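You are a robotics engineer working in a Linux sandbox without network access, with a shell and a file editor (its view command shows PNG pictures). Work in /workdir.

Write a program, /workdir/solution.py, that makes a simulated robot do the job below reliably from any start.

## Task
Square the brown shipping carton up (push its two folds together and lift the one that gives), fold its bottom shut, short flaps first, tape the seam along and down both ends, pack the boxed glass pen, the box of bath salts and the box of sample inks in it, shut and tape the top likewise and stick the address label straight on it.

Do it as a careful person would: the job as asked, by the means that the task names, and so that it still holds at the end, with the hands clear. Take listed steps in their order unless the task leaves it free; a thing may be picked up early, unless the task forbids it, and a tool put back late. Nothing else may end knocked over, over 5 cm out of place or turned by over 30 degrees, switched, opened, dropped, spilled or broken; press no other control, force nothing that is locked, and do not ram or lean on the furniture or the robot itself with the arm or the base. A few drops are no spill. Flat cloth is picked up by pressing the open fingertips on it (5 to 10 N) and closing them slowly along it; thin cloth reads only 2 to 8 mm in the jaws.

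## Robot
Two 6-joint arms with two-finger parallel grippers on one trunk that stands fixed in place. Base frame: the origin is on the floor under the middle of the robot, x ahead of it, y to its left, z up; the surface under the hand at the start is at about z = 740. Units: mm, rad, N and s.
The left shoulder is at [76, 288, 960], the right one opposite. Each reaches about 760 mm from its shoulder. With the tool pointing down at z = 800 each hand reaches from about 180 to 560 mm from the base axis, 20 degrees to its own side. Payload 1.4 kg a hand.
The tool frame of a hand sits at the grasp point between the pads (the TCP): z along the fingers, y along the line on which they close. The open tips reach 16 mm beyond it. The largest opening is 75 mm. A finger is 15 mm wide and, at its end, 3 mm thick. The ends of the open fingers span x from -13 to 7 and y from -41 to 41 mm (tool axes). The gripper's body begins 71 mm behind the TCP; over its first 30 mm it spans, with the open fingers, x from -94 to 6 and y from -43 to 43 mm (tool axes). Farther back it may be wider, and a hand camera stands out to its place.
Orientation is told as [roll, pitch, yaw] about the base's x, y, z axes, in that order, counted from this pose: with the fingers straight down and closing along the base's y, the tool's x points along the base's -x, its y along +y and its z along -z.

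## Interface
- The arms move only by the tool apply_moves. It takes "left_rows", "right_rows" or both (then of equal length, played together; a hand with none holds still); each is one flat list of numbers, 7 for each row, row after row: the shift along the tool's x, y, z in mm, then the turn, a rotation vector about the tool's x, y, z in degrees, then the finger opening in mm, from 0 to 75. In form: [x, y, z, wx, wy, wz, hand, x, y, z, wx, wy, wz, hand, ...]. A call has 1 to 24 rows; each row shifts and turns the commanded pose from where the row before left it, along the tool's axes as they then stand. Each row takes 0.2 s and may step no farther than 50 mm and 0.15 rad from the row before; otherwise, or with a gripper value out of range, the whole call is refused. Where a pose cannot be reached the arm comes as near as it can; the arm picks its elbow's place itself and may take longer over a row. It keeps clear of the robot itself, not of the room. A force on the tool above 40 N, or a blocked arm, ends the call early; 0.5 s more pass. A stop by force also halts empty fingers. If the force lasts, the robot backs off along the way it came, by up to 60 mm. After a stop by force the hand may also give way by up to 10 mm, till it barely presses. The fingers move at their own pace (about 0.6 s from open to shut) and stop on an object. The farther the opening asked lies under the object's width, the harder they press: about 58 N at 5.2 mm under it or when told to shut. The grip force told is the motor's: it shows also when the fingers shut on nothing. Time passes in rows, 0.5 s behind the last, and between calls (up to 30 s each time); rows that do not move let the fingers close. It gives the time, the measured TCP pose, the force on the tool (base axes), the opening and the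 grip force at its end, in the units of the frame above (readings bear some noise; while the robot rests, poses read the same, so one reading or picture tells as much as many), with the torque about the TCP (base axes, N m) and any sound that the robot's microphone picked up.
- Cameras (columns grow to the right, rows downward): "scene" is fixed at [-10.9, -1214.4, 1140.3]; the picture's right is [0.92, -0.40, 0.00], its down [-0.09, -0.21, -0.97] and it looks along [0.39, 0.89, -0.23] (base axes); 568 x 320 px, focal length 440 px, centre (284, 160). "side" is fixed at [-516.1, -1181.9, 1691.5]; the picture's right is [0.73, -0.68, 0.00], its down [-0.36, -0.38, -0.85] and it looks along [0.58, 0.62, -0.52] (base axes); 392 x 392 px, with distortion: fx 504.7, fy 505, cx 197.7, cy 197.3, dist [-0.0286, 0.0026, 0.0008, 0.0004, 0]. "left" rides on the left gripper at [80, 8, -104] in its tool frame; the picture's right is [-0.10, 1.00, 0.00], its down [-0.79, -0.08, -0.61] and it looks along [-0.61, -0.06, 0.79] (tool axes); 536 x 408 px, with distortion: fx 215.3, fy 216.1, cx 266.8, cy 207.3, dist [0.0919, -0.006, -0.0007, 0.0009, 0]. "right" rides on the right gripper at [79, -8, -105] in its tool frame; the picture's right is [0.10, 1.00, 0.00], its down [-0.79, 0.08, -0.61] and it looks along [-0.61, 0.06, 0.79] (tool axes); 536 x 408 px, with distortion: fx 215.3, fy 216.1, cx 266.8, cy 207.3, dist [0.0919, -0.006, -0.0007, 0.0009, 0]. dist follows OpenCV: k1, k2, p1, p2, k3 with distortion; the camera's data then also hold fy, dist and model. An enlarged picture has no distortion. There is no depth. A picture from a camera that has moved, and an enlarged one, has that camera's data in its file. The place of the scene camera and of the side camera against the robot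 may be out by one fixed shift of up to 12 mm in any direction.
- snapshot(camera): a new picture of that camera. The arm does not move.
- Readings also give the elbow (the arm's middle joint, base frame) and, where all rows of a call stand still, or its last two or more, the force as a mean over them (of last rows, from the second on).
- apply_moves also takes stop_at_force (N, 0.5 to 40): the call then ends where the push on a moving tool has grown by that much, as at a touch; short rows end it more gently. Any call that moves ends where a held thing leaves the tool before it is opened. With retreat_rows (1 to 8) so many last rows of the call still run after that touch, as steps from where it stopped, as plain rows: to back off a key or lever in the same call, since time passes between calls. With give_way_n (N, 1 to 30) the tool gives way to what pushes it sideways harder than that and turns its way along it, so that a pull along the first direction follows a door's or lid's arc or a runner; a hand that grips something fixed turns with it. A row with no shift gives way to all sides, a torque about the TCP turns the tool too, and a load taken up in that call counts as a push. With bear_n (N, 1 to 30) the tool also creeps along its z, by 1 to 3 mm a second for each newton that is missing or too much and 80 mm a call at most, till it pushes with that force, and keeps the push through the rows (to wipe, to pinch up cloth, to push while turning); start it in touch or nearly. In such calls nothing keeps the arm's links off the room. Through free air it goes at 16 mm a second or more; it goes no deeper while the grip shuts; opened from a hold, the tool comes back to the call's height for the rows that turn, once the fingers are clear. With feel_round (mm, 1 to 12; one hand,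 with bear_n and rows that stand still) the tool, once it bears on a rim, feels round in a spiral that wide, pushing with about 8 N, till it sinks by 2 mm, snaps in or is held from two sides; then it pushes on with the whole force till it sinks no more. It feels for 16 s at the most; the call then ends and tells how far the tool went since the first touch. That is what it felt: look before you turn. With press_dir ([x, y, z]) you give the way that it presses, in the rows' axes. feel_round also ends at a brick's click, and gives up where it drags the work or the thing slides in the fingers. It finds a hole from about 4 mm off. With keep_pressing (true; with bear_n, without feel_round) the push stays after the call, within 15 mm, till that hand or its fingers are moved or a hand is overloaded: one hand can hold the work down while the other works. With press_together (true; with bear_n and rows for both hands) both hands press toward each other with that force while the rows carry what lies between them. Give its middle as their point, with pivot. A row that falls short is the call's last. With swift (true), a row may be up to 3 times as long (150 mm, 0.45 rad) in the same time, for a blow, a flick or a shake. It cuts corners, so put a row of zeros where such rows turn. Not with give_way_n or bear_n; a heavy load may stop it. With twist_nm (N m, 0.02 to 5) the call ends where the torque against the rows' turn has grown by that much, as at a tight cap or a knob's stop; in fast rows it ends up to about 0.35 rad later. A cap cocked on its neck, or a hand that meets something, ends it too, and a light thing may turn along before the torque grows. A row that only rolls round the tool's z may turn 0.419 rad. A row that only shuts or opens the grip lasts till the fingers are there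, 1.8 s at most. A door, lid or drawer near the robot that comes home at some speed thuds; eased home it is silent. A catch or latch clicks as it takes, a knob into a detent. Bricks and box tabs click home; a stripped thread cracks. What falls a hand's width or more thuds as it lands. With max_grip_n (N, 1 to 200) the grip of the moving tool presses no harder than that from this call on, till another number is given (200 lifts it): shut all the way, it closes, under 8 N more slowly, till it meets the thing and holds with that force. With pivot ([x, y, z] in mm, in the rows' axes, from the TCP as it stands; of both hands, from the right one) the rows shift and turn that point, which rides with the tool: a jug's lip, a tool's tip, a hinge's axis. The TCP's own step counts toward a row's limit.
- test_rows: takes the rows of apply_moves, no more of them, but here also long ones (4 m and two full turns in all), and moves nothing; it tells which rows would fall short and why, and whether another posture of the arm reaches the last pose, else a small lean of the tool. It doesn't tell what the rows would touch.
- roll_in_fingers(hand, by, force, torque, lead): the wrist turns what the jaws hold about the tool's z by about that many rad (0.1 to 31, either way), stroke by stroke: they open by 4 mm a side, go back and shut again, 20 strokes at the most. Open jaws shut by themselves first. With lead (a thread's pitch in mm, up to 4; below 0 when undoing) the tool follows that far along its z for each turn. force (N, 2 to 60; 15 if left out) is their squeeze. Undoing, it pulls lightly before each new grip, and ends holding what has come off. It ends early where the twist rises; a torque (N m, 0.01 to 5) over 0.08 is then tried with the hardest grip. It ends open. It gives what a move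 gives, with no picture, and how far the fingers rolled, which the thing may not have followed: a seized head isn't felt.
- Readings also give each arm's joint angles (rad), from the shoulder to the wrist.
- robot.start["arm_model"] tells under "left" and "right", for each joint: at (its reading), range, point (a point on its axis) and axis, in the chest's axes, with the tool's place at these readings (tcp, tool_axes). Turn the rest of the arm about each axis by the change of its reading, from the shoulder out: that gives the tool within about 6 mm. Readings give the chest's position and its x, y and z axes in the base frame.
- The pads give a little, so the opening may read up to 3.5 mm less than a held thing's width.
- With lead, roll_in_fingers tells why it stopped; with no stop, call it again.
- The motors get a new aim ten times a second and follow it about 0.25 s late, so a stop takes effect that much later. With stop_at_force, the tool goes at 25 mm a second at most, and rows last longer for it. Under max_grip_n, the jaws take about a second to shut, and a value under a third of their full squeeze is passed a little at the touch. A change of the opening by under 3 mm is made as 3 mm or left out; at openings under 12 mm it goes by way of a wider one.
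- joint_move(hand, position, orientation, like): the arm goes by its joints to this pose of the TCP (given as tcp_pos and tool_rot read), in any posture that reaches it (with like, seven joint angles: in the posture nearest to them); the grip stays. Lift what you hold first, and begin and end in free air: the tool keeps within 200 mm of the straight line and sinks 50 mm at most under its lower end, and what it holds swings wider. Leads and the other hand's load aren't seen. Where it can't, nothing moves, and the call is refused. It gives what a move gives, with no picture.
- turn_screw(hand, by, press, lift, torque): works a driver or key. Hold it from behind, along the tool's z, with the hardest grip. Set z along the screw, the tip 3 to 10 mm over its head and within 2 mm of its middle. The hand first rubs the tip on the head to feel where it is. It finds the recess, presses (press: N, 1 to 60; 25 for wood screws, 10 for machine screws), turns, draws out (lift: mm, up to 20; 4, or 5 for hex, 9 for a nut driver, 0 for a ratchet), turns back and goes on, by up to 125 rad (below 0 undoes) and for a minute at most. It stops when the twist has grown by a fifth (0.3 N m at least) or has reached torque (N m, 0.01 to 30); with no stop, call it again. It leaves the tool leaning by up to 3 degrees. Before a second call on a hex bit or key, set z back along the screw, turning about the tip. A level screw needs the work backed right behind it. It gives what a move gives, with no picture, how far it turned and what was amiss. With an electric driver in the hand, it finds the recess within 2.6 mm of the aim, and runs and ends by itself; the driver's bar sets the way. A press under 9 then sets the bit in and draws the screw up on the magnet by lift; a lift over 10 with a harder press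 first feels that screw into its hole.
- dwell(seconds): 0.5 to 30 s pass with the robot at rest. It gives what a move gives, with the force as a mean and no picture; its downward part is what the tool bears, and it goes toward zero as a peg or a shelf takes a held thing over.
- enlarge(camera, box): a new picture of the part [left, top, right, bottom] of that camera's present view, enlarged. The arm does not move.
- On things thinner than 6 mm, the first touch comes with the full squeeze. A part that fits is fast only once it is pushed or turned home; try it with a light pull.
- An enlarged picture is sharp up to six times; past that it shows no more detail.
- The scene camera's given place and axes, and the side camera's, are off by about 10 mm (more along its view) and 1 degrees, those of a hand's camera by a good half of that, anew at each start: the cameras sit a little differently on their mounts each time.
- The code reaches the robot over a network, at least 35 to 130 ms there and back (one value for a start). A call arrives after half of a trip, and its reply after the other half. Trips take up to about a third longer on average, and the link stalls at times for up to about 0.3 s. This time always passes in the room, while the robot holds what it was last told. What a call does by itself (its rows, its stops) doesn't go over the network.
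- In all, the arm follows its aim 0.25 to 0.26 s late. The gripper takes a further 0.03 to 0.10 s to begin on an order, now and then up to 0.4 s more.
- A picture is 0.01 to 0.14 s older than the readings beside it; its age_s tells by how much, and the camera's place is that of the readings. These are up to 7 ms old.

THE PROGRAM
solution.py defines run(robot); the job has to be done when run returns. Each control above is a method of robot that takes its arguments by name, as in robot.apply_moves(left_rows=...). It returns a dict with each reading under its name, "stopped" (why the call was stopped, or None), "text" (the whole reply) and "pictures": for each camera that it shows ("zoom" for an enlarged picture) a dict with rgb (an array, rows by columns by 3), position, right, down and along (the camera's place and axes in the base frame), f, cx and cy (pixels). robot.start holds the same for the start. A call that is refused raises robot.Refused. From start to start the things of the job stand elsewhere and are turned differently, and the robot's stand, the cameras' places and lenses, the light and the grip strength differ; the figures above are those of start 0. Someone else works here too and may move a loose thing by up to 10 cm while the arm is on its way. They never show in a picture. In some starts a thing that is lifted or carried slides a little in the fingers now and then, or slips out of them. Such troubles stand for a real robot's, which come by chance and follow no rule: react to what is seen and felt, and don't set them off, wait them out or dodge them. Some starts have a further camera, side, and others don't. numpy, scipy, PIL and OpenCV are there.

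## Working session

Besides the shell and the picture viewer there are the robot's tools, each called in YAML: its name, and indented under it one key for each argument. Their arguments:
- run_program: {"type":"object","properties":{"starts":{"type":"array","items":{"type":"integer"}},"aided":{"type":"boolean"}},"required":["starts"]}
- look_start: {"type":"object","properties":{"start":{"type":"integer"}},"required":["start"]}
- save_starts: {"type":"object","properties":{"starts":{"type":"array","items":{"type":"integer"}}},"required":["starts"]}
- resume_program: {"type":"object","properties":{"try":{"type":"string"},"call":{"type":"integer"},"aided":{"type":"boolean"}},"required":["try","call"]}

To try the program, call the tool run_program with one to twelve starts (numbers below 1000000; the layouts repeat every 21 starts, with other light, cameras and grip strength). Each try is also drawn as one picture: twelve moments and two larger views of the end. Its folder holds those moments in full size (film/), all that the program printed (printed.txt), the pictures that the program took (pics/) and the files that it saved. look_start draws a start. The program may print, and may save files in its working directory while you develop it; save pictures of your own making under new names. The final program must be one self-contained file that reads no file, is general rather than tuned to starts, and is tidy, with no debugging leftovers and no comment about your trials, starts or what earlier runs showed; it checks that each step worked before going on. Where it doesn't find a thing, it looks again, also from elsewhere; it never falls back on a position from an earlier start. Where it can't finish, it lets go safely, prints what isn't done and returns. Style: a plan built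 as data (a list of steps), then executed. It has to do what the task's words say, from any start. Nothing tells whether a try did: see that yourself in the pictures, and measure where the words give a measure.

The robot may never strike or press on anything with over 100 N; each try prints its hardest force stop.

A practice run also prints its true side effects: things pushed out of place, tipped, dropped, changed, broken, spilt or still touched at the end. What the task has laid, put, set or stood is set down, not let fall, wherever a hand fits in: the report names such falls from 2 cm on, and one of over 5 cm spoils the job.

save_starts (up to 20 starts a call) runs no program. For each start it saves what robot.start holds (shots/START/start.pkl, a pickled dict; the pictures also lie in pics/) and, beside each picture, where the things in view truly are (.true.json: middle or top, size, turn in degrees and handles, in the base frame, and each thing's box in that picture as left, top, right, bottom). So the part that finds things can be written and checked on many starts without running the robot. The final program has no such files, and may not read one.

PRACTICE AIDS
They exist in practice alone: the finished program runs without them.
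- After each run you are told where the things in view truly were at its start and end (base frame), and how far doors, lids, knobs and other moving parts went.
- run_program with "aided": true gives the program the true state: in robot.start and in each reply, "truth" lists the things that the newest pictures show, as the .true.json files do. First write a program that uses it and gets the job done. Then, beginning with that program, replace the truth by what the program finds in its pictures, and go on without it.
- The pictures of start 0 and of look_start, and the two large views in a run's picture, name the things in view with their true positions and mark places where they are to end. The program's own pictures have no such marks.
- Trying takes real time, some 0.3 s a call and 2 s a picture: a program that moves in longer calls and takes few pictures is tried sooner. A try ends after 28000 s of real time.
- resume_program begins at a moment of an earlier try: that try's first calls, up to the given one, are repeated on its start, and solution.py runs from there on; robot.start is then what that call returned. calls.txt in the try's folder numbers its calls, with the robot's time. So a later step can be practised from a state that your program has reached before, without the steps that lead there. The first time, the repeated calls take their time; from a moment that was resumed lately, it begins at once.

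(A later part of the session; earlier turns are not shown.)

```bash
cd /workdir && cat src/handling.py src/taping.py
```

```text
# ----------------------------------------------------------------------------------------------------------------------
# Handling the carton with the fingertips
# ----------------------------------------------------------------------------------------------------------------------


def downward_turns(count=90, rolls=16):
    """Orientations of a tool, spread evenly from straight down to a little above level."""
    k = np.arange(count) + 0.5
    heights, bearings = -1 + 1.15 * k / count, k * np.pi * (3 - np.sqrt(5))
    ways = np.column_stack([np.sqrt(1 - heights ** 2) * np.cos(bearings), np.sqrt(1 - heights ** 2) * np.sin(bearings), heights])
    return np.array([axes(way, Z) @ rot(Z, roll) for way in ways for roll in np.arange(rolls) * 360 / rolls])


ANY_TURN = downward_turns()
TABLE_TOP = Box(pose(), [0, -2000, 0], [2000, 2000, TABLE])


def touching(point, normal, turns):
    """For each orientation, the tool's pose with which the fingertips touch a surface at this point."""
    depth = (-(normal @ turns) @ TIP_CORNERS.T).max(axis=-1)
    return poses_of(point + depth[..., None] * normal - turns @ TIP, turns)


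def fingertip_layers(points, normals, lean, flat_side=0.35, weight=1.0):
    """The poses with which closed fingertips may touch each of these points, leaning by so much at most, and their costs."""
    leans, grippy = np.degrees(np.arccos(-normals @ ANY_TURN[:, :, 2].T)), -normals @ ANY_TURN[:, :, 0].T < flat_side
    return dict(layers=[touching(point, normal, ANY_TURN) for point, normal in zip(points, normals)],
                costs=np.where(grippy & (leans < lean), weight * (leans / 60) ** 2, np.inf))


def paired_turns(rolls, leans):
    """Orientations with which both open fingertips touch a face that looks along y, and which may follow which."""
    turns = np.array([rot(Y, roll) @ axes(-Y, X) @ rot(Y, lean) for roll in rolls for lean in leans])
    roll, lean = np.divmod(np.arange(len(turns)), len(leans))
    return turns, (roll[:, None] == roll) & (np.abs(lean[:, None] - lean) <= 2), np.tile(leans, len(rolls))


Carry = namedtuple("Carry", "ways grips pushes end")
Fold = namedtuple("Fold", "ways angles radius creases")
Touch = namedtuple("Touch", "tip tilt force", defaults=[0 * Z])
Hold = namedtuple("Hold", "corner left right")
Phase = namedtuple("Phase", "holds settle wait", defaults=[False, 0])


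def at_folds(corner, share=1.0, left_off=(0, 0, 0), right_off=(0, 0, 0)):
    """The left fingertips on the table at the left fold, and the right ones pushing the right fold toward them."""
    sine, cosine, beyond = np.sin(np.radians(corner)), np.cos(np.radians(corner)), max(corner - 90, 0)
    fold = np.array([LENGTH / 2 + WIDTH * cosine + BOARD * sine + 5 - beyond / 15, 0, WIDTH * sine - 3.2 + beyond / 10])
    force = share * np.interp(corner, [5, 8, 12, 20, 30, 45, 60, 90], [24, 22, 19, 14, 10, 7, 5, 4])
    push, down = force * unit(fold + LENGTH / 2 * X), (2 + 0.15 * force) * (not np.any(left_off))
    return Hold(corner, Touch(np.add([-117, 0, 1], left_off), np.interp(corner, [60, 100], [45, 57]), push * [1, 1, 0] - down * Z),
                Touch(fold + right_off, np.interp(corner, [0, 30, 80, 110], [0, -10, -10, 8]), -push))


def on_top(corner, along=0.0, down=0.0, above=0.0, left_off=(0, 0, 0)):
    """The right fingertips on the upper wall of the lying carton, and the left ones at its left fold or beside it."""
    top = rot(Y, -corner) @ X * WIDTH + [20, 0, 2 * BOARD + above]
    return Hold(corner, at_folds(max(corner, 100), 0.3, left_off).left, Touch(top, -12, np.array([-along, 0, -down])))


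ASIDE = (-115, 0, 170)
RAISING = [Phase([at_folds(2, 0, (-18, 0, 40), (15, 0, 48)), at_folds(2, 0, (-7, 0, 0.5), (10, 0, 0))], settle=True),
           Phase([at_folds(2, 0)] + [at_folds(corner) for corner in (2, 5, 8, 13)]),
           Phase([at_folds(corner) for corner in (19, 24, 30, 42, 54)]),
           Phase([at_folds(corner) for corner in (66, 78, 90, 100, 108, 116)], wait=12),
           Phase([at_folds(104, 0), at_folds(90, 0), at_folds(76, 0), at_folds(62, 0, right_off=(10, 0, 0)),
                  at_folds(62, 0, right_off=(15, 0, 50))])]


def overbending(corner, wait=15):
    """The phases that take the walls from their resting angle to their stop, from where they spring back square."""
    return [Phase([on_top(corner, above=25)], settle=True),
            Phase([on_top(corner), on_top(corner, 1, 3), on_top((corner + 90) / 2, 1.5, 3.5), on_top(90, 2, 4),
                   on_top(100, 1.5, 5), on_top(110, 1, 6)]),
            Phase([on_top(110, 1, 6, left_off=off) for off in ((-18, 0, 14), (-50, 0, 70), ASIDE)]),
            Phase([on_top(angle, 0, 6, left_off=ASIDE) for angle in (120, 128, 136)], wait=wait),
            Phase([on_top(angle, 0, down, left_off=ASIDE) for angle, down in ((125, 4), (114, 3), (102, 2), (90, 1))]
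                  + [on_top(90, above=30, left_off=ASIDE)])]


class Handling:
    """What the two hands do with the carton."""

    def __init__(self, rig):
        self.rig, self.carton = rig, None

    def place_carton(self, carton):
        self.carton = carton
        self.rig.obstacles["carton"] = carton.boxes()

    def go_to(self, ways, grips=None):
        """Takes the hands through free air to where their ways begin."""
        rig = self.rig
        rig.fingers(grips or dict.fromkeys(ways, 0))
        for arm, way in ways.items():
            rig.travel(arm, way.qs[0])
        rig.settle(*ways, within=1.2)

    def plan_touches(self, tracks, stages, away=(20, 20), **limits):
        """Ways for the closed fingertips along rows of points and normals, from and to a little off the surface."""
        wishes, touched = {}, [[TABLE_TOP, *stage.boxes()] for stage in stages[:1] + stages + stages[-1:]]
        for arm, track in tracks.items():
            points, normals = np.array([track[0], *track, track[-1]]).swapaxes(0, 1)
            points[[0, -1]] += np.c_[list(away)] * normals[[0, -1]]
            wishes[arm] = dict(**fingertip_layers(points, normals, **limits), grip=0, ignore=("carton", "table"), room=4, touched=touched)
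        return self.rig.plan_both(wishes)

    def slide(self, site, goal):
        """Drags the flat carton from one site to another under two fingertips."""
        rig, sites = self.rig, [site] + line([site, goal], 40, 8)
        spots = {rig.left: [-40, 0, 9.0], rig.right: [190, 0, 12.5]}
        ways = self.plan_touches({arm: [(apply(s, spot), Z) for s in sites] for arm, spot in spots.items()},
                                 [lying_carton(s, 2) for s in sites], lean=30)
        if not ways:
            raise Trouble("the hands cannot slide the carton")
        self.go_to(ways)
        rig.straight({arm: way.poses[[1, 1]] for arm, way in ways.items()}, {arm: [0 * Z, -5 * Z] for arm in ways}, rows=3)
        drag = {arm: 1.7 * unit(apply(goal, spot) - apply(site, spot) + 1e-6) - 5 * Z for arm, spot in spots.items()}
        rig.straight({arm: way.poses[2:-1] for arm, way in ways.items()}, drag, step=10)
        rig.straight({arm: way.poses[-2:] for arm, way in ways.items()}, rows=3)
        self.place_carton(lying_carton(goal, 2))

    def plan_bending(self, site, phases):
        """Ways for both hands' closed fingertips through the holds of these phases, or None."""
        def hand(grip, pitch):
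            turned = site[:3, :3] @ rot(X, pitch) @ axes(rot(Y, -grip.tilt) @ -Z, -Y)
            return pose(apply(site, grip.tip) - turned @ TIP, turned)
        holds, pitches = [hold for phase in phases for hold in phase.holds], np.arange(-24, 49, 12)
        touched = [[TABLE_TOP, *lying_carton(site, hold.corner).boxes()] for hold in holds]
        return self.rig.plan_both({
            arm: dict(layers=[[hand(getattr(hold, arm.name), pitch) for pitch in pitches] for hold in holds], costs=(pitches / 40) ** 2,
                      links=np.abs(pitches[:, None] - pitches) <= 12, grip=0, ignore=("carton", "table"), touched=touched, room=2)
            for arm in self.rig.arms})

    def bend(self, site, phases, ways):
        """Takes the fingertips through the phases, and checks that the carton has kept up with them."""
        rig, first = self.rig, 0
        self.go_to(ways)
        for phase in phases:
            part, first = slice(first, first + len(phase.holds)), first + len(phase.holds)
            thrusts = {arm: [site[:3, :3] @ getattr(hold, arm.name).force for hold in phase.holds] for arm in ways}
            rig.straight({arm: way.poses[part] for arm, way in ways.items()}, thrusts, rows=4)
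            self.note(phase.holds[-1].corner)
            if phase.settle:
                rig.settle(rig.right, within=0.6)
            if max(gap(arm.tool, arm.target)[0] for arm in ways) > 28:
                raise Trouble("the fingertips have slipped off the carton")
            if phase.wait:
                rig.call("dwell", seconds=phase.wait)

    def plan_tumble(self, carton, goal):
        """How the hands lift the carton between its short walls, turn it about its long axis and set it down, or None.

        The left hand's open fingertips turn it; it pivots on the closed fingertips of the right."""
        rig = self.rig
        frames = [carton.copy(frame).rested().frame for frame in line([carton.frame, goal], 70, 15)]
        frames = [carton.frame] * 2 + [shifted(frame, 20 * Z) for frame in [carton.frame] + frames] + frames[-1:] * 2
        stages = [carton.copy(frame) for frame in frames]
        faces = {arm: np.array([stage.wall(carton.short_wall(arm.side)) for stage in stages]) @ pose(Y * BOARD / 2) for arm in rig.arms}
        for face in faces.values():
            face[[0, -1]] = face[[0, -1]] @ pose(22 * Y)
        turns, links, leans = paired_turns(np.add.outer([90, 270], np.arange(-45, 46, 15)).ravel(), np.arange(-21, 29, 7))
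        scene = dict(ignore=("carton",), touched=[stage.boxes() for stage in stages])
        ways = rig.plan_both({
            rig.left: dict(layers=faces[rig.left][:, None] @ touching(0 * Y, Y, turns), costs=(leans / 25) ** 2, links=links, grip=75, **scene),
            rig.right: dict(**fingertip_layers(faces[rig.right][:, :3, 3], faces[rig.right][:, :3, 1], 38), grip=0, **scene)})
        return ways and Carry(ways, {rig.left: 75, rig.right: 0}, {arm: -face[:, :3, 1] for arm, face in faces.items()}, stages[-1])

    def plan_swivel(self, carton, goal):
        """How two fingertips at opposite corners of its short walls turn the standing carton on the table, or None."""
        goal = shifted(goal, Z * (carton.frame[2, 3] - goal[2, 3]))
        sense = np.sign(np.cross(carton.frame[:3, 0], goal[:3, 0])[2])
        stages = [carton.copy(frame) for frame in [carton.frame] + line([carton.frame, goal], 40, 12)]
        faces = {arm: [stage.wall(carton.short_wall(arm.side)) @ pose(Y * BOARD / 2) for stage in stages] for arm in self.rig.arms}
        tracks = {arm: [(face[:3, 3] + 55 * sense * np.cross(Z, face[:3, 1]) + 15 * Z, face[:3, 1]) for face in row] for arm, row in faces.items()}
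        ways = self.plan_touches(tracks, stages, lean=70, flat_side=1, weight=2)
        return ways and Carry(ways, dict.fromkeys(ways, 0), None, stages[-1])

    def swivel(self, plan):
        rig, ways = self.rig, plan.ways
        self.go_to(ways)
        rig.straight({arm: way.poses[1:-1] for arm, way in ways.items()}, step=6, degrees=3)
        rig.settle(*ways)
        self.note("swivelled")
        rig.straight({arm: way.poses[-1] for arm, way in ways.items()}, step=10)
        self.place_carton(plan.end)

    def carry(self, plan, force=7.0):
        rig, (ways, grips, pushes, end) = self.rig, plan
        self.go_to(ways, grips)
        rig.straight({arm: shifted(way.poses[1], 2 * pushes[arm][1]) for arm, way in ways.items()}, rows=5)
        rig.straight({arm: way.poses[1] for arm, way in ways.items()}, {arm: force * pushes[arm][1] for arm in ways}, rows=4)
        self.note("clamped")
        rig.straight({arm: way.poses[2:-1] for arm, way in ways.items()}, {arm: force * pushes[arm][2:-1] for arm in ways}, step=12, degrees=3)
        self.note("carried")
        rig.straight({arm: way.poses[-2:] for arm, way in ways.items()}, rows=4)
        self.place_carton(end)

    def plan_folding(self, strokes, angles, radius):
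        """Ways for the closed fingertips to fold flaps through these angles, or None.

        Strokes give for each hand a flap and the place along its crease."""
        stages = [self.carton.copy() for _ in angles]
        for stage, angle in zip(stages, angles):
            stage.flaps.update({flap: angle for flap, _ in strokes.values()})
        tracks = {arm: [(apply(stage.flap(*flap), [place, BOARD / 2, radius(angle)]), stage.flap(*flap)[:3, 1]) for stage, angle in zip(stages, angles)]
                  for arm, (flap, place) in strokes.items()}
        ways = self.plan_touches(tracks, stages, away=(14, 0), lean=80, flat_side=1, weight=4)
        return ways and Fold(ways, angles, radius, {arm: self.carton.flap(*flap, 0) for arm, (flap, _) in strokes.items()})

    def push_flaps(self, plan, angle, thrusts):
        """Takes the fingertips to where the flaps have this angle. The thrusts are given in the flaps' frames."""
        place = np.interp(angle, plan.angles, np.arange(len(plan.angles)))
        k = min(int(place), len(plan.angles) - 2)
        turns = {arm: crease[:3, :3] @ rot(X, angle) for arm, crease in plan.creases.items()}
        self.rig.straight({arm: blend(way.poses[k + 1], way.poses[k + 2], place - k) for arm, way in plan.ways.items()},
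                          {arm: turns[arm] @ thrusts[arm] for arm in turns}, rows=2)
        return turns

    def fold(self, plan, moment, hold=4):
        """Folds two flaps toward each other step by step, holds them for their creases to set, and lets them spring back."""
        self.go_to(plan.ways)
        first, last = plan.angles[[0, -1]]
        extras = {arm: np.zeros(3) for arm in plan.ways}
        self.push_flaps(plan, first, extras)
        for angle in [*np.linspace(first, last, int((last - first) / 7))[1:], *[last] * hold]:
            for _ in range(4):
                thrusts = {arm: extra - Y * moment(angle) / plan.radius(angle) for arm, extra in extras.items()}
                turns = self.push_flaps(plan, angle, thrusts)
                lags = {arm: arm.lag() for arm in extras}
                extras = {arm: np.clip(extras[arm] + 0.6 * lags[arm][1] @ turns[arm], -9, 9) for arm in extras}
                worst = max(np.linalg.norm(error) for error, _ in lags.values())
                if worst < (4 if angle == last else 7):
                    break
            if worst > 14:
                break
            if angle == last:
                self.rig.call("dwell", seconds=2)
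        for back, share in zip(np.linspace(angle, max(0.6 * angle - 6, first), 5)[1:], (0.6, 0.3, 0.1, 0)):
            self.push_flaps(plan, back, {arm: share * thrust for arm, thrust in thrusts.items()})
        self.rig.straight({arm: shifted(arm.target, 22 * unit(Z + (crease[:3, :3] @ rot(X, back))[:, 1])) for arm, crease in plan.creases.items()})
        return worst < 14
# ----------------------------------------------------------------------------------------------------------------------
# Taping a seam
# ----------------------------------------------------------------------------------------------------------------------

ROLLER, ROLLER_RADIUS = np.array([142, -49.5, 0]), 12.0
WALL_REACH, TAIL = LENGTH / 2 + BOARD + ROLLER_RADIUS, 44.0
Strip = namedtuple("Strip", "seam hold brace slopes cost")


def seam_of(carton):
    """The frame in the middle of the carton's upper face, with x along the seam to the robot's right."""
    along_it = carton.frame[:3, 0] * -np.sign(carton.frame[1, 0])
    return pose(carton.frame[:3, 3] + Z * (HEIGHT + BOARD) / 2, axes(Z, along_it * [1, 1, 0]))


def gun_at(seam, along_it, above, slope):
    """The gun's frame with its roller's axle at a place by the seam and its handle raised by a slope in degrees."""
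    turned = seam[:3, :3] @ axes(-Y, X) @ rot(Z, -slope)
    return pose(apply(seam, [along_it, 0, above]) - turned @ ROLLER, turned)


def blade_reach(slope):
    """Where along the seam the roller is when the gun leans on the left wall with its blade."""
    return -LENGTH / 2 - BOARD - max(ROLLER_RADIUS, 25.5 * np.sin(np.radians(slope)) - 10 * np.cos(np.radians(slope)))


STATIONS = [(WALL_REACH + 30, -TAIL), (WALL_REACH, -TAIL), (WALL_REACH, 0), (100, 12), (50, 12),
            (0, 12), (-50, 12), (-100, 12), (-WALL_REACH, 0), (-WALL_REACH, -TAIL), (blade_reach(50), -TAIL)]


class Taping:
    """The right hand draws the gun up the right wall, along the seam and down the left wall; the left holds the carton."""

    def __init__(self, rig, hands):
        self.rig, self.hands = rig, hands

    def plan(self, shut, grasp):
        """How to tape this carton with the gun in this grasp, or None."""
        rig, seam = self.rig, seam_of(shut)
        scene = dict(ignore=("carton", "table"), touched=[shut.boxes()] * 5)
        slopes = np.arange(0, 91, 10)
        layers = [[gun_at(seam, *station, slope) @ grasp for slope in slopes] for station in STATIONS]
        costs, best = np.zeros((len(STATIONS), len(slopes))), None
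        costs[:3, :-1] = costs[3, :-3] = costs[10, slopes != 50] = np.inf
        for finish in slopes[2:5]:
            costs[7:10] = np.where(slopes == finish, 0, np.inf)
            gun = rig.plan(rig.right, layers, costs, np.abs(slopes[:, None] - slopes) <= 30, ignore=("carton", "arm"), grip=22)
            if gun is None:
                continue
            for spot in ([-40, 0, 0], [-50, 30, 0], [-50, 62, 0]):
                points = apply(seam, spot) + np.outer([25, 0, 0, 0, 0], Z)
                brace = rig.plan(rig.left, **fingertip_layers(points, np.tile(Z, (5, 1)), 52, flat_side=1), **scene,
                                 links=np.eye(len(ANY_TURN), dtype=bool), others=gun.qs[[7, 7, 8, 9, 10]], grip=0, thrust=-15 * Z)
                if brace and (best is None or gun.cost + brace.cost + spot[1] / 10 < best[0]):
                    best = gun.cost + brace.cost + spot[1] / 10, gun, brace
        if best is None:
            return None
        cost, gun, brace = best
        turns, links, leans = paired_turns([0, 180], np.arange(-56, 57, 8))
        faces = np.array([seam @ pose([-55, 0, above], axes(-Y, X)) for above in (60, 30, 0, 0)])
        hold = rig.plan(rig.left, faces[:, None] @ touching(0 * Y, Y, turns), ((np.abs(leans) - 40) / 25) ** 2, links, **scene,
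                        others=gun.qs[[0, 0, 2, 4]], grip=75, thrust=-15 * Z)
        return hold and Strip(seam, hold, brace, slopes[gun.picks], cost + hold.cost)

    def roll(self, seam, grasp, keys, **options):
        """Takes the roller through places, each with the gun's slope and its push along the seam and upward.

        Gives where the roller has got to, by the seam."""
        arm, at = self.rig.right, apply(inv(grasp), ROLLER)
        self.rig.straight({arm: [gun_at(seam, *key[:3]) @ grasp for key in keys]},
                          {arm: [seam[:3, :3] @ [key[3], 0, key[4]] for key in keys]}, at=at, **{"step": 8, **options})
        self.note(seam, grasp, keys[-1])
        return apply(inv(seam) @ arm.tool, at)

    def stick(self, roll, along_it, above, slope):
        """Presses the roller on a wall until tape is heard to come off the roll. Gives the push that it took."""
        for push in -np.sign(along_it) * np.array([5, 6.5, 8]):
            self.rig.heard = ""
            roll([(along_it, above, slope, push, 0), (along_it, above - 8 * np.sign(push), slope, push, 0)], rows=4)
            if "rip" in self.rig.heard:
                return push
        raise Trouble("the tape does not stick")

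    def tape(self, strip, shut, grasp):
        rig, (seam, hold, brace, slopes, _) = self.rig, strip
        left, right, lengthwise = rig.left, rig.right, seam[:3, 0]
        roll = partial(self.roll, seam, grasp)
        self.hands.go_to({left: hold}, {left: 75})
        rig.straight({left: [hold.poses[1], blend(hold.poses[1], hold.poses[2], 0.5), hold.poses[2]]}, {left: np.outer([-2, -8, -14], Z)}, rows=4)
        self.hands.place_carton(shut)
        rig.fingers({left: 44})

        rig.travel(right, gun_at(seam, *STATIONS[0], 90) @ grasp)
        roll([(WALL_REACH + 8, -TAIL - 8, 90, 0, 0)])
        rig.settle(right, at=apply(inv(grasp), ROLLER))
        rig.straight({left: hold.poses[2]}, {left: -15 * Z + 2.5 * lengthwise}, rows=2)
        roll([(WALL_REACH, -TAIL - 8, 90, 0, 0)], rows=3)
        push = self.stick(roll, WALL_REACH, -TAIL - 8, 90)
        roll([(WALL_REACH, -10, 90, push, 0)], step=5)
        for above in (-4, 0, 4, 8, 12):
            if roll([(WALL_REACH, above, 90, push, 0)], rows=2)[0] < WALL_REACH - 11:
                break
        on_top = [(*station, slope, 0, -6) for station, slope in zip(STATIONS[3:8], slopes[3:8])]
        roll(on_top[:2], rows=4)
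        rig.straight({left: hold.poses[[2, 0]]}, rows=3)
        rig.park(left)
        roll(on_top[2:])

        slope = slopes[9]
        self.hands.go_to({left: brace})
        rig.straight({left: brace.poses[[1, 1]]}, {left: [0 * Z, -15 * Z - 2 * lengthwise]}, rows=4)
        self.check("braced")
        for along_it in (-110, -116, -121, -126, -131, -136):
            if roll([(along_it, 12, slope, 0, -4.5)], rows=2)[2] < 2:
                break
        push = self.stick(roll, -WALL_REACH, -8, slope)
        roll([(-WALL_REACH, -TAIL - 4, slope, push, 0)], step=5)
        rig.heard = ""
        for slope in (46, 52, 58):
            roll([(blade_reach(slope), -TAIL - 4, slope, 3, 0)], degrees=3)
            if "snap" in rig.heard:
                break
        roll([(blade_reach(slope) - 8, -TAIL - 4, slope, 0, 0)], rows=3)
        rig.straight({left: brace.poses[[1, 0]]}, rows=3)
        rig.park(left)
        for off in (40, 80, 130):
            if "snap" not in rig.heard:
                roll([(-WALL_REACH - off, -TAIL - 4, 72, 0, 0)], degrees=4)
        rig.straight({right: shifted(right.target, 70 * Z - 25 * lengthwise)})
```

```bash
cd /workdir && cat src/packing.py src/label.py; cat dev/harness.py; cat tools/data.py; cat exp/h.py
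```

```text
# ----------------------------------------------------------------------------------------------------------------------
# Packing
# ----------------------------------------------------------------------------------------------------------------------

Seat = namedtuple("Seat", "across above turned lean off_centre")
SEATS = {"pen": Seat(48, 0, 0, 20, -4), "bath salts": Seat(-15, 0, 0, 0, -4), "inks": Seat(-15, 40, 90, 0, 13)}
Descent = namedtuple("Descent", "way end")


def floor_of(carton):
    """The frame on the upright carton's floor, with x along it to the robot's right."""
    return seam_of(carton) @ pose(-Z * (HEIGHT - BOARD))


def box_grasp(thing, flipped=False, lean=0.0, off_centre=0.0, roll=0.0):
    """A grasp across a box from above, with the hand's camera toward its x or, flipped, away from it."""
    turned = rot(Z, 180 * flipped)
    return pose(turned @ [off_centre, 0, thing.size[2] / 2 - 5 - abs(lean) / 6], turned @ rot(X, roll) @ rot(Y, lean) @ axes(-Z, X))


def plan_descent(rig, arm, thing, carton):
    """How the hand takes what it holds down between the open flaps to its seat, or None.

    A leaning box is set on its near edge, and settles when it is let go."""
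    seat, floor, best = SEATS[thing.name], floor_of(carton), None
    walls = [box for name, box in carton.panels().items() if name[-1] != BOTTOM]
    places, leans = np.mgrid[-45:46:7.5, -10:36:5].reshape(2, -1)
    heights = np.linspace(235, seat.above + 110, 5)
    for flip in (0, 180):
        end = pose([0, seat.across, seat.above + thing.size[2] / 2], rot(Z, seat.turned + flip))
        leaning = turn([0, seat.across - thing.size[1] / 2, seat.above], X, seat.lean) @ end @ thing.grasp
        layers = [poses_of(np.column_stack([np.full(len(places), leaning[0, 3]), places, np.full(len(places), height)]),
                           spun(X, np.radians(leans - seat.lean)) @ leaning[:3, :3]) for height in heights]
        layers += [np.tile(shifted(leaning, above * (Z - Y * np.tan(np.radians(seat.lean)))), (len(places), 1, 1)) for above in (44, 0)]
        way = rig.plan(arm, floor @ np.array(layers), touched=[walls] * len(layers), ignore=("carton", "table", *SEATS),
                       grip=thing.width + 6, room=-6)
        if way and (best is None or way.cost < best.way.cost):
            best = Descent(way, floor @ end)
    return best


def pack(rig, arm, thing, descent):
    poses = descent.way.poses
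    rig.travel(arm, descent.way.qs[0])
    rig.settle(arm)
    rig.straight({arm: [*poses[1:-1], blend(poses[-2], poses[-1], 0.8)]}, step=12, degrees=3)
    rig.settle(arm)
    rig.straight({arm: poses[-1]}, {arm: -(thing.weight + 0.5) * Z}, rows=3, at=arm.middle)
    arm.carry()
    arm.relax()
    rig.fingers({arm: thing.width + 10})
    rig.straight({arm: poses[-2::-1]}, step=15, degrees=4)
    thing.frame = descent.end
# ----------------------------------------------------------------------------------------------------------------------
# The label
# ----------------------------------------------------------------------------------------------------------------------

LABEL_LENGTH, LABEL_WIDTH, LABEL_HEIGHT, PINCHED = 114.0, 76.0, 75.0, 14.0
LABEL_SPOT = np.array([-8.0, -18, 0])
Pinch = namedtuple("Pinch", "swing side")


def feeder_boxes(label):
    """The feeder, and the label that juts out of it. The label's x points away from its free end."""
    return [Box(label, [-35, -60, -LABEL_HEIGHT], [85, 60, 0]), Box(label, [-58, -39, -3], [0, 39, 3])]


def pinching(label, pinch, pitch, raised=0.0):
    """The tool's pose with the label's near end between the fingertips, raised about its far end by so many degrees."""
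    tip = LABEL_LENGTH / 2 * X - (LABEL_LENGTH - PINCHED) * rot(Y, raised)[:, 0]
    return label @ pose(tip, rot(Y, pitch) @ rot(Z, pinch.swing) @ axes(X, pinch.side * Y)) @ pose(-TIP)


class Labelling:
    """The left hand takes the label and lays it on the carton, the right one pins it, and the left one rubs it down."""

    def __init__(self, rig, hands):
        self.rig, self.hands = rig, hands

    def plan_taking(self, label, pinch):
        ways = [[at @ pose(-35 * Z), at, pinching(label, pinch, pitch, 25), shifted(at, 70 * Z - 20 * label[:3, 0])]
                for pitch in (0, 10, 20, 30) for at in [pinching(label, pinch, pitch)]]
        return self.rig.choose(self.rig.left, ways, np.array([0, 1, 3, 12]), grip=14, room=2, ignore=("label", "arm"))

    def plan_laying(self, spot, pinch):
        """Ways for the left hand with the label and for the right fingertips that pin it, or None."""
        rig, walls = self.rig, self.hands.carton.boxes()
        ways = [[shifted(pinching(spot, pinch, pitch, 50), 25 * Z)] + [pinching(spot, pinch, pitch, raised) for raised in (45, 30, 17, 6)]
                + [pinching(spot, pinch, pitch, 6) @ pose(-40 * Z)] for pitch in (28, 34, 40)]
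        lay = rig.choose(rig.left, ways, np.array([0, 1, 4]), grip=8, ignore=("carton", "arm"), touched=[walls] * 6, room=2)
        points = apply(spot, [[44, 0, 25], [44, 0, 0], [5, 0, 0], [5, 0, 25]])
        pin = lay and rig.plan(rig.right, **fingertip_layers(points, np.tile(Z, (4, 1)), 55, flat_side=1), links=np.eye(len(ANY_TURN), dtype=bool),
                               grip=0, ignore=("carton",), touched=[walls] * 4, others=lay.qs[[4] * 4], thrust=-5 * Z)
        return pin and (lay, pin)

    def take(self, way):
        rig, left = self.rig, self.rig.left
        self.hands.go_to({left: way}, {left: 14})
        rig.straight({left: way.poses[1]}, step=8)
        rig.settle(left, within=1.2)
        rig.fingers({left: 0})
        rig.straight({left: way.poses[2:]}, step=8)

    def lay(self, lay, pin):
        rig, (left, right) = self.rig, self.rig.arms
        self.hands.go_to({left: lay})
        rig.straight({left: lay.poses[1]}, step=8)
        rig.settle(left, within=1.2)
        self.note("over")
        rig.straight({left: lay.poses[2:5]}, step=6)
        self.note("laid")
        self.hands.go_to({right: pin})
        rig.straight({right: pin.poses[[1, 1]]}, {right: [0 * Z, -5 * Z]}, rows=3)
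        rig.straight({right: pin.poses[2]}, {right: -5 * Z}, step=6)
        self.note("pinned")
        rig.fingers({left: 8})
        self.note("open")
        rig.straight({left: lay.poses[5]}, {left: 0 * Z}, step=4)
        self.note("off")
        rig.straight({right: pin.poses[2:]}, rows=3)
        rig.park(right)

    def rub(self, spot):
        """Strokes the label with the left fingertips, along its middle and then farther and farther out."""
        rig, left = self.rig, self.rig.left
        turns, links, leans = paired_turns([0, 180], np.arange(-56, 57, 8))
        faces = np.array([spot @ pose(place, axes(-Y, X)) for place in ([52, 0, 22], [52, 0, 0], [-53, 0, 0], [-53, 0, 22])])
        way = rig.plan(left, faces[:, None] @ touching(0 * Y, Y, turns), ((np.abs(leans) - 40) / 25) ** 2, links, grip=62,
                       ignore=("carton",), touched=[self.hands.carton.boxes()] * 4)
        if way is None:
            raise Trouble("the left hand cannot rub the label down")
        for opening in (0, 30, 62):
            self.hands.go_to({left: way}, {left: opening})
            force = (4 + 3 * bool(opening)) * -Z
            rig.straight({left: way.poses[[1, 1, 2, 2, 3]]}, {left: np.outer([0, 1, 1, 0, 0], force)}, step=10, rows=3)
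            self.note("rubbed")
# ---- development harness (never part of the final program) ----
import pickle, os, sys, time, traceback, io
np.set_printoptions(suppress=True, linewidth=220, precision=1)
class _P(pickle.Pickler):
    def persistent_id(self, o):
        if isinstance(o, type) and globals().get(o.__name__) is o and o.__module__ == __name__: return ('cls', o.__name__)
        if isinstance(o, Tap): return ('tap', '')
    def reducer_override(self, o):
        c = type(o)
        if globals().get(c.__name__) is c and c.__module__ == __name__ and not isinstance(o, BaseException):
            d = dict(o.__dict__)
            if c is Picture:
                d = {k: v for k, v in d.items() if k not in ('colour','tint','warmth','likes','brightness')}; d['rgb'] = d['rgb'].astype(np.uint8)
            return object.__new__, (c,), d
        return NotImplemented
class _U(pickle.Unpickler):
    def persistent_load(self, p): return globals()[p[1]] if p[0] == 'cls' else globals().get('TAP')
def _fix(self, d):
    self.__dict__.update(d); self.rgb = self.rgb.astype(np.float32); self.likes = {}
Picture.__setstate__ = _fix
def dump(o, f):
    with open(f, 'wb') as h: _P(h).dump(o)
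def load(f):
    with open(f, 'rb') as h: return _U(h).load()
SHORT = lambda n: n.replace('brown shipping carton', 'c').replace(' flap', '').replace('box of ', '').replace('boxed glass ', '').replace(' ', '_')
class Tap:
    def __init__(s, robot):
        s.robot = robot; s.start = robot.start; s.Refused = robot.Refused; s.n = 0; s.truth = {}; s.log = []; s.see(robot.start); s.verbose = True; s.heard_ = []; s.heard = []
    def see(s, r):
        for t in r.get('truth') or []: s.truth[SHORT(t['name'])] = dict(t, n=s.n)
    def __getattr__(s, name):
        def f(**kw):
            r = getattr(s.robot, name)(**kw); s.n += 1; s.see(r)
            extra = [l for l in r['text'].split('\n') if l and not l.startswith(('time', 'left_', 'right_', 'chest', 'left joints', 'right joints', 'taken', 'stops so far', 'stopped in')) and 'of its own' not in l]
            s.heard = getattr(s,'heard_',[]); s.heard_ = s.heard = s.heard + [e for e in extra if 'heard' in e]
            if (extra and not globals().get('DRY')) or r['stopped']: print('  >>', s.n, r['stopped'] or '', [e[:200] for e in extra])
            s.log.append(dict(n=s.n, name=name, r={k: v for k, v in r.items() if k not in ('pictures', 'text')}))
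            return r
        return f
def hinges():
    t = TAP.truth; g = lambda k: ('%4.0f' % t[k]['now'] + ('' if t[k]['n'] == TAP.n else '?')) if k in t else '   -'
    c = t.get('c', {})
    return 'walls' + g('c_right_wall') + g('c_back_wall') + g('c_left_wall') + ' bot(l,r,f,b)' + ''.join(g(f'c_{k}_bottom') for k in ('left', 'right', 'front', 'back')) + ' top' + ''.join(g(f'c_{k}_top') for k in ('left', 'right', 'front', 'back')) + f" c{c.get('centre')} yaw {c.get('yaw')} tilt {c.get('tilt')}" + ('' if c.get('n') == TAP.n else '?')
def show(*arms, tag=''):
    for a in arms:
        print(TAP.n, tag, a.name[0], 'tip', apply(a.tool, TIP), 'err', apply(a.tool, TIP) - apply(a.target, TIP), 'dq', np.degrees(a.q - a.goal), 'F', a.force, 'w', a.width)
def scene(name, cam='scene', at=None, span=500):
    p = Picture(TAP.start['pictures'][cam]) if cam in TAP.start.get('pictures', {}) else TAP.cams[cam]
    if at is None: d = TAP.snapshot(camera=cam)['pictures'][cam]
    else:
        c = apply(inv(p.read), at); u, v = p.project(c)[0]; hh = min(p.focal[0] * span / 2 / c[2], p.height / 2); hw = min(hh * p.width / p.height, p.width / 2)
        u = np.clip(u, hw, p.width - hw); v = np.clip(v, hh, p.height - hh)
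        d = TAP.enlarge(camera=cam, box=[int(u - hw), int(v - hh), int(u + hw), int(v + hh)])['pictures']['zoom']
    cv2.imwrite(f'v{TAP.n:04d}_{name}.png', d['rgb'][..., ::-1])
def checkpoint(job, name):
    dump(dict(job=job, n=TAP.n, truth=TAP.truth, cams=TAP.cams), f'ck_{TAP.n:04d}_{name}.pkl'); print('CHECKPOINT', TAP.n, name)
def begin(robot, resume=None):
    global TAP
    TAP = Tap(robot)
    if resume:
        import glob
        d = load(sorted(glob.glob('/workdir/runs/' + resume))[-1]); TAP.n = d['n']; TAP.truth = d['truth']; TAP.cams = d['cams']; TAP.see(robot.start)
        for a in d['job'].rig.arms:
            if not hasattr(a,'weight'): a.carry(a.held)
            if not hasattr(a,'thrust'): a.thrust=np.zeros(3)
            a.calibrate(a.errors)
        d['job'].rig.heard=''
        return d['job']
    TAP.cams = {c: Picture(p) for c, p in robot.start['pictures'].items()}
def draw(im, pic, segs, col, scale=1):
    for a, b in segs:
        P = np.linspace(a, b, 10); P = P[P[:, 2] > 10]
        if len(P) > 1: cv2.polylines(im, [(((pic.project(P) + .5) * scale - .5) * 16).round().astype(np.int32)], False, col, 1, cv2.LINE_AA, 4)
def sheet(tiles, cols, out='/tmp/m.png'):
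    h = max(t.shape[0] for t in tiles); w = max(t.shape[1] for t in tiles)
    M = np.zeros((h * ((len(tiles) + cols - 1) // cols), w * cols, 3), np.uint8)
    for k, t in enumerate(tiles): M[k // cols * h:k // cols * h + t.shape[0], k % cols * w:k % cols * w + t.shape[1]] = t
    cv2.imwrite(out, M[..., ::-1])
def truth_carton(t=None, G=np.eye(4)):
    t = t or TAP.truth; parts = {k: v for k, v in t.items() if k.startswith('c_') and 'now' in v}
    newest = max(v.get('n', 0) for v in parts.values()); fresh = {k: v for k, v in parts.items() if v.get('n', 0) == newest}
    ws = [(v.get('n', 0), v['now'] if 'back' not in k else 180 - v['now']) for k, v in parts.items() if k.endswith('wall')]
    c = Carton(np.eye(4), max(ws)[1] if ws else 2.0)
    for (w, e) in c.flaps:
        k = f"c_{w}_{'top' if e > 0 else 'bottom'}"
        if k in parts: c.flaps[w, e] = parts[k]['now']
    P = c.panels(); A, B = [], []
    for k, v in fresh.items():
        _, w, kind = k.split('_')
        if kind == 'wall': A.append(P[w].frame[:3, 3]); B.append(v['centre'])
        else:
            e = 1 if kind == 'top' else -1
            A += [P[w, e].frame[:3, 3], c.flap(w, e)[:3, 3]]; B += [v['centre'], v['pivot']]
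    A, B = np.array(A), np.array(B, float); r = Rotation.align_vectors(B - B.mean(0), A - A.mean(0))[0].as_matrix()
    c.frame = pose(B.mean(0) - r @ A.mean(0), r); c.misfit = np.abs(apply(c.frame, A) - B).max(); c.frame = G @ c.frame
    return c
def describe(c):
    f = c.frame
    return f"at {f[:3,3]} x {f[:3,0].round(2).tolist()} z {f[:3,2].round(2).tolist()} corner {c.corner:.1f} bot(f,r,b,l) {np.array([c.flaps[w,-1] for w in WALLS])} top {np.array([c.flaps[w,1] for w in WALLS])}"
WHY=[False]; _plan=Rig.plan
def _plan_why(self,arm,layers,costs=0.0,links=None,touched=None,others=None,room=5.0,**scene):
    w=_plan(self,arm,layers,costs,links,touched,others,room,**scene)
    if w is None and WHY[0]:
        layers=np.asarray(layers); cs=np.broadcast_to(costs,layers.shape[:2]); out=[]
        for k,l in enumerate(layers):
            qs,sl=arm.chain.inverse(l); ok=(sl>0)&np.isfinite(cs[k])
            if not ok.any(): out.append(f'{k}:reach({np.degrees(sl[np.isfinite(cs[k])].max()):.0f})'); continue
            kw=dict(other=None if others is None else others[k],touched=touched[k] if touched else (),**scene); f=self.clearance(arm,qs[ok],**kw)
            if f.max()<room:
                q=qs[ok][f.argmax()]; names=[n for n in list(self.obstacles)+['table','arm'] if self.clearance(arm,q,**{**kw,'ignore':(*kw.get('ignore',()),n)})[0]>f.max()+1e-6]
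                if self.clearance(arm,q,**{**kw,'touched':()})[0]>f.max()+1e-6: names.append('touched')
                out.append(f'{k}:{f.max():.0f}{names or "body"}')
        print('  no plan',arm.name,len(layers),'layers:',' '.join(out) or 'no chain')
    return w
Rig.plan=_plan_why

_call0=Rig.call; TRACE=[]
def _call_traced(self,name,**k):
    t0=time.time(); r=_call0(self,name,**k)
    if 'TAP' in globals() and not globals().get('DRY'):
        fr=[f.name for f in traceback.extract_stack()[:-1] if f.filename.endswith('solution.py') and f.name not in('play','run','call')]
        with open('trace.txt','a') as h:
            print(TAP.n,f"{r.get('time',0):.0f}s +{time.time()-t0:.1f}",'>'.join(fr[-3:]),*[f"| {a.name[0]} {apply(a.tool,TIP).round().astype(int)} e{apply(a.tool,TIP)-apply(a.target,TIP)} {gap(a.tool,a.target)[1]:.1f}d L{np.degrees(np.abs(a.lead).max()):.1f} F{a.force.round().astype(int)} w{a.width:.0f}" for a in self.arms if a.name+'_rows' in k or k.get('camera')==a.name],r['stopped'] or '',file=h)
    return r
Rig.call=_call_traced
_look0=Rig.look
def _look_saved(self,arm,*a,**k):
    p=_look0(self,arm,*a,**k)
    if 'TAP' in globals() and not globals().get('DRY'):
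        fr=[f.name for f in traceback.extract_stack()[:-1] if f.filename.endswith('solution.py') and f.name not in('run','watch','<listcomp>')]
        p.n=TAP.n; p.tag='>'.join(fr[-3:]); p.truth={k:v for k,v in TAP.truth.items() if v['n']==TAP.n}; os.makedirs('looks',exist_ok=True); dump(p,f'looks/{TAP.n:04d}.pkl')
    return p
Rig.look=_look_saved
exec(open('/workdir/tools/lib.py').read())
def survey(d,verbose=False):
    """recalibrated survey data of a run folder: job with .pics and .truth, .G"""
    f=d+'/recal.pkl'
    if os.path.exists(f) and not verbose: return load(f)
    ck=load(glob.glob(d+'/ck_*survey.pkl')[0]); job=ck['job']; job.truth=ck['truth']; rig=job.rig
    for a in rig.arms: a.calibrate(0*a.errors)
    cal=job.cal=Calibration(rig); out=[]
    for p in job.pics[:14]:
        cal.correct(p); n=len(cal.views); cal.add(p); out.append(len(cal.views))
    for p in job.pics: cal.correct(p)
    c=carton_of(job.truth); job.G=cal.carton@inv(c)
    if verbose: print(d[-8:],out,round(cal.update(),2),cal.place-[*c[:2,3],heading(c[:,0])],*[a.errors[:11] for a in rig.arms])
    dump(job,f); return job
def over(p,boxes,col=(255,0,255),s=.62):
    im=p.rgb.astype(np.uint8).copy()
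    for b in boxes: draw(im,p,apply(inv(p.frame),b.corners()[BOX_EDGES]),col)
    return cv2.resize(im,None,fx=s,fy=s,interpolation=cv2.INTER_AREA)
def all_things(): return {'pen':boxed('pen','purple',[200,44,33],1),'bath_salts':boxed('bath salts','yellow',[100,55,40],2),'sample_inks':boxed('inks','teal',[80,52,45],1.5),'red_tape_gun':Gun(),'address_label':Label()}
class H(Handling):
    def see(s,tag=''):
        s.place_carton(truth_carton(G=s.job.G)); print(TAP.n,tag,describe(s.carton)); return s.carton
    def note(s,tag):
        if globals().get('DRY'): return
        c=truth_carton(G=s.job.G); f=c.frame
        print(TAP.n,tag,*[f"{a.name[0]}{apply(a.tool,TIP)-apply(a.target,TIP)}" for a in s.rig.arms],'|',f[:2,3].round().astype(int),round(wrap(heading(f[:3,0])+90,180)),'c',round(c.corner,1),*[np.array([c.flaps[w,e] for w in WALLS]).round().astype(int) for e in (-1,1)])
    def sync(s,tag=''):
        if not globals().get('DRY'): s.see(tag)
def hand(job):
    h=H(job.rig); h.job=job
    for k in list(job.rig.obstacles):
        if k=='c' or k in Carton(np.eye(4)).panels(): del job.rig.obstacles[k]
    return h
def tell(ways):
    for a,w in ways.items(): print(a.name,'cost',round(w.cost,1),'z',[p[:3,2].round(1).tolist() for p in w.poses[[1,len(w.poses)//2,-1]]],'q',np.degrees(w.qs[[1,-1]]).astype(int).tolist())
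def lying(x,y,yaw): return pose([x,y,0],rot(Z,yaw)@axes(X,-Y))
def bottom_up(x,y,yaw): return pose([x,y,0],rot(Z,yaw)@axes(-Z,-Y))
def upright(x,y,yaw): return pose([x,y,0],rot(Z,yaw)@axes(Z,-Y))
def move(h,*keys,force=7,driver=None):
    rs=[r for r in (h.plan_carry(h.carton,keys,d) for d in ([driver] if driver else h.rig.arms)) if r]
    if not rs: raise Trouble('no carry')
    r=min(rs,key=lambda r:sum(w.cost for w in r.ways.values())); print(list(r.grips.values()))
    tell(r.ways); h.carry(r,force=force); h.sync('free')
def site_of(c):
    f=c.wall('front'); return flat(f[0,3],f[1,3],heading(f[:3,0]))
def rested_frames(c,keys,lift=0):
    fr=[c.copy(f).rested().frame for f in line([c.frame,*keys],60,15)]
    return [shifted(f,Z*lift) for f in fr[:-1]]+fr[-1:]
def wrench(a):
    """force at the tip that explains the joints' bend beyond the feed-forward"""
    m=a.angles; aim=a.motors.inverse(a.sent)[0][0]; tau=(aim-m-FRICTION*a.way)*STIFFNESS
    tool,jac=(x[0] for x in a.chain.jacobians(a.q)); r=tool[:3,:3]@TIP
    A=(jac[:3].T+np.cross(jac[3:].T,r))*1e-3; w=1/(FRICTION*STIFFNESS+.02)
    return np.linalg.lstsq(A*w[:,None],tau*w,rcond=None)[0],(tau*1000).round()
def peek(rig,arm,eye,at,span=None,room=8,name=None):
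    opts=[(r,ab) for r in range(-150,181,30) for ab in (10,20,30,36)]
    offs=np.vstack([[0,0,0],np.random.default_rng(0).normal(0,45,(20,3))])
    w=rig.choose(arm,[[aimed(arm,eye+o,at,r,ab)] for r,ab in opts for o in offs],np.array([ab/10+abs(r)/90+np.linalg.norm(o)/20 for r,ab in opts for o in offs]),room=room)
    if w is None: print('no view',eye); return None
    rig.travel(arm,w.qs[0]); return snap(rig,arm,at,span,name)
def snap(rig,arm,at,span,name):
    p=rig.look(arm,at,span) if span else rig.look(arm)
    if name: cv2.imwrite(f'v{TAP.n:04d}_{name}.png',p.rgb[...,::-1].astype(np.uint8))
    return p
```

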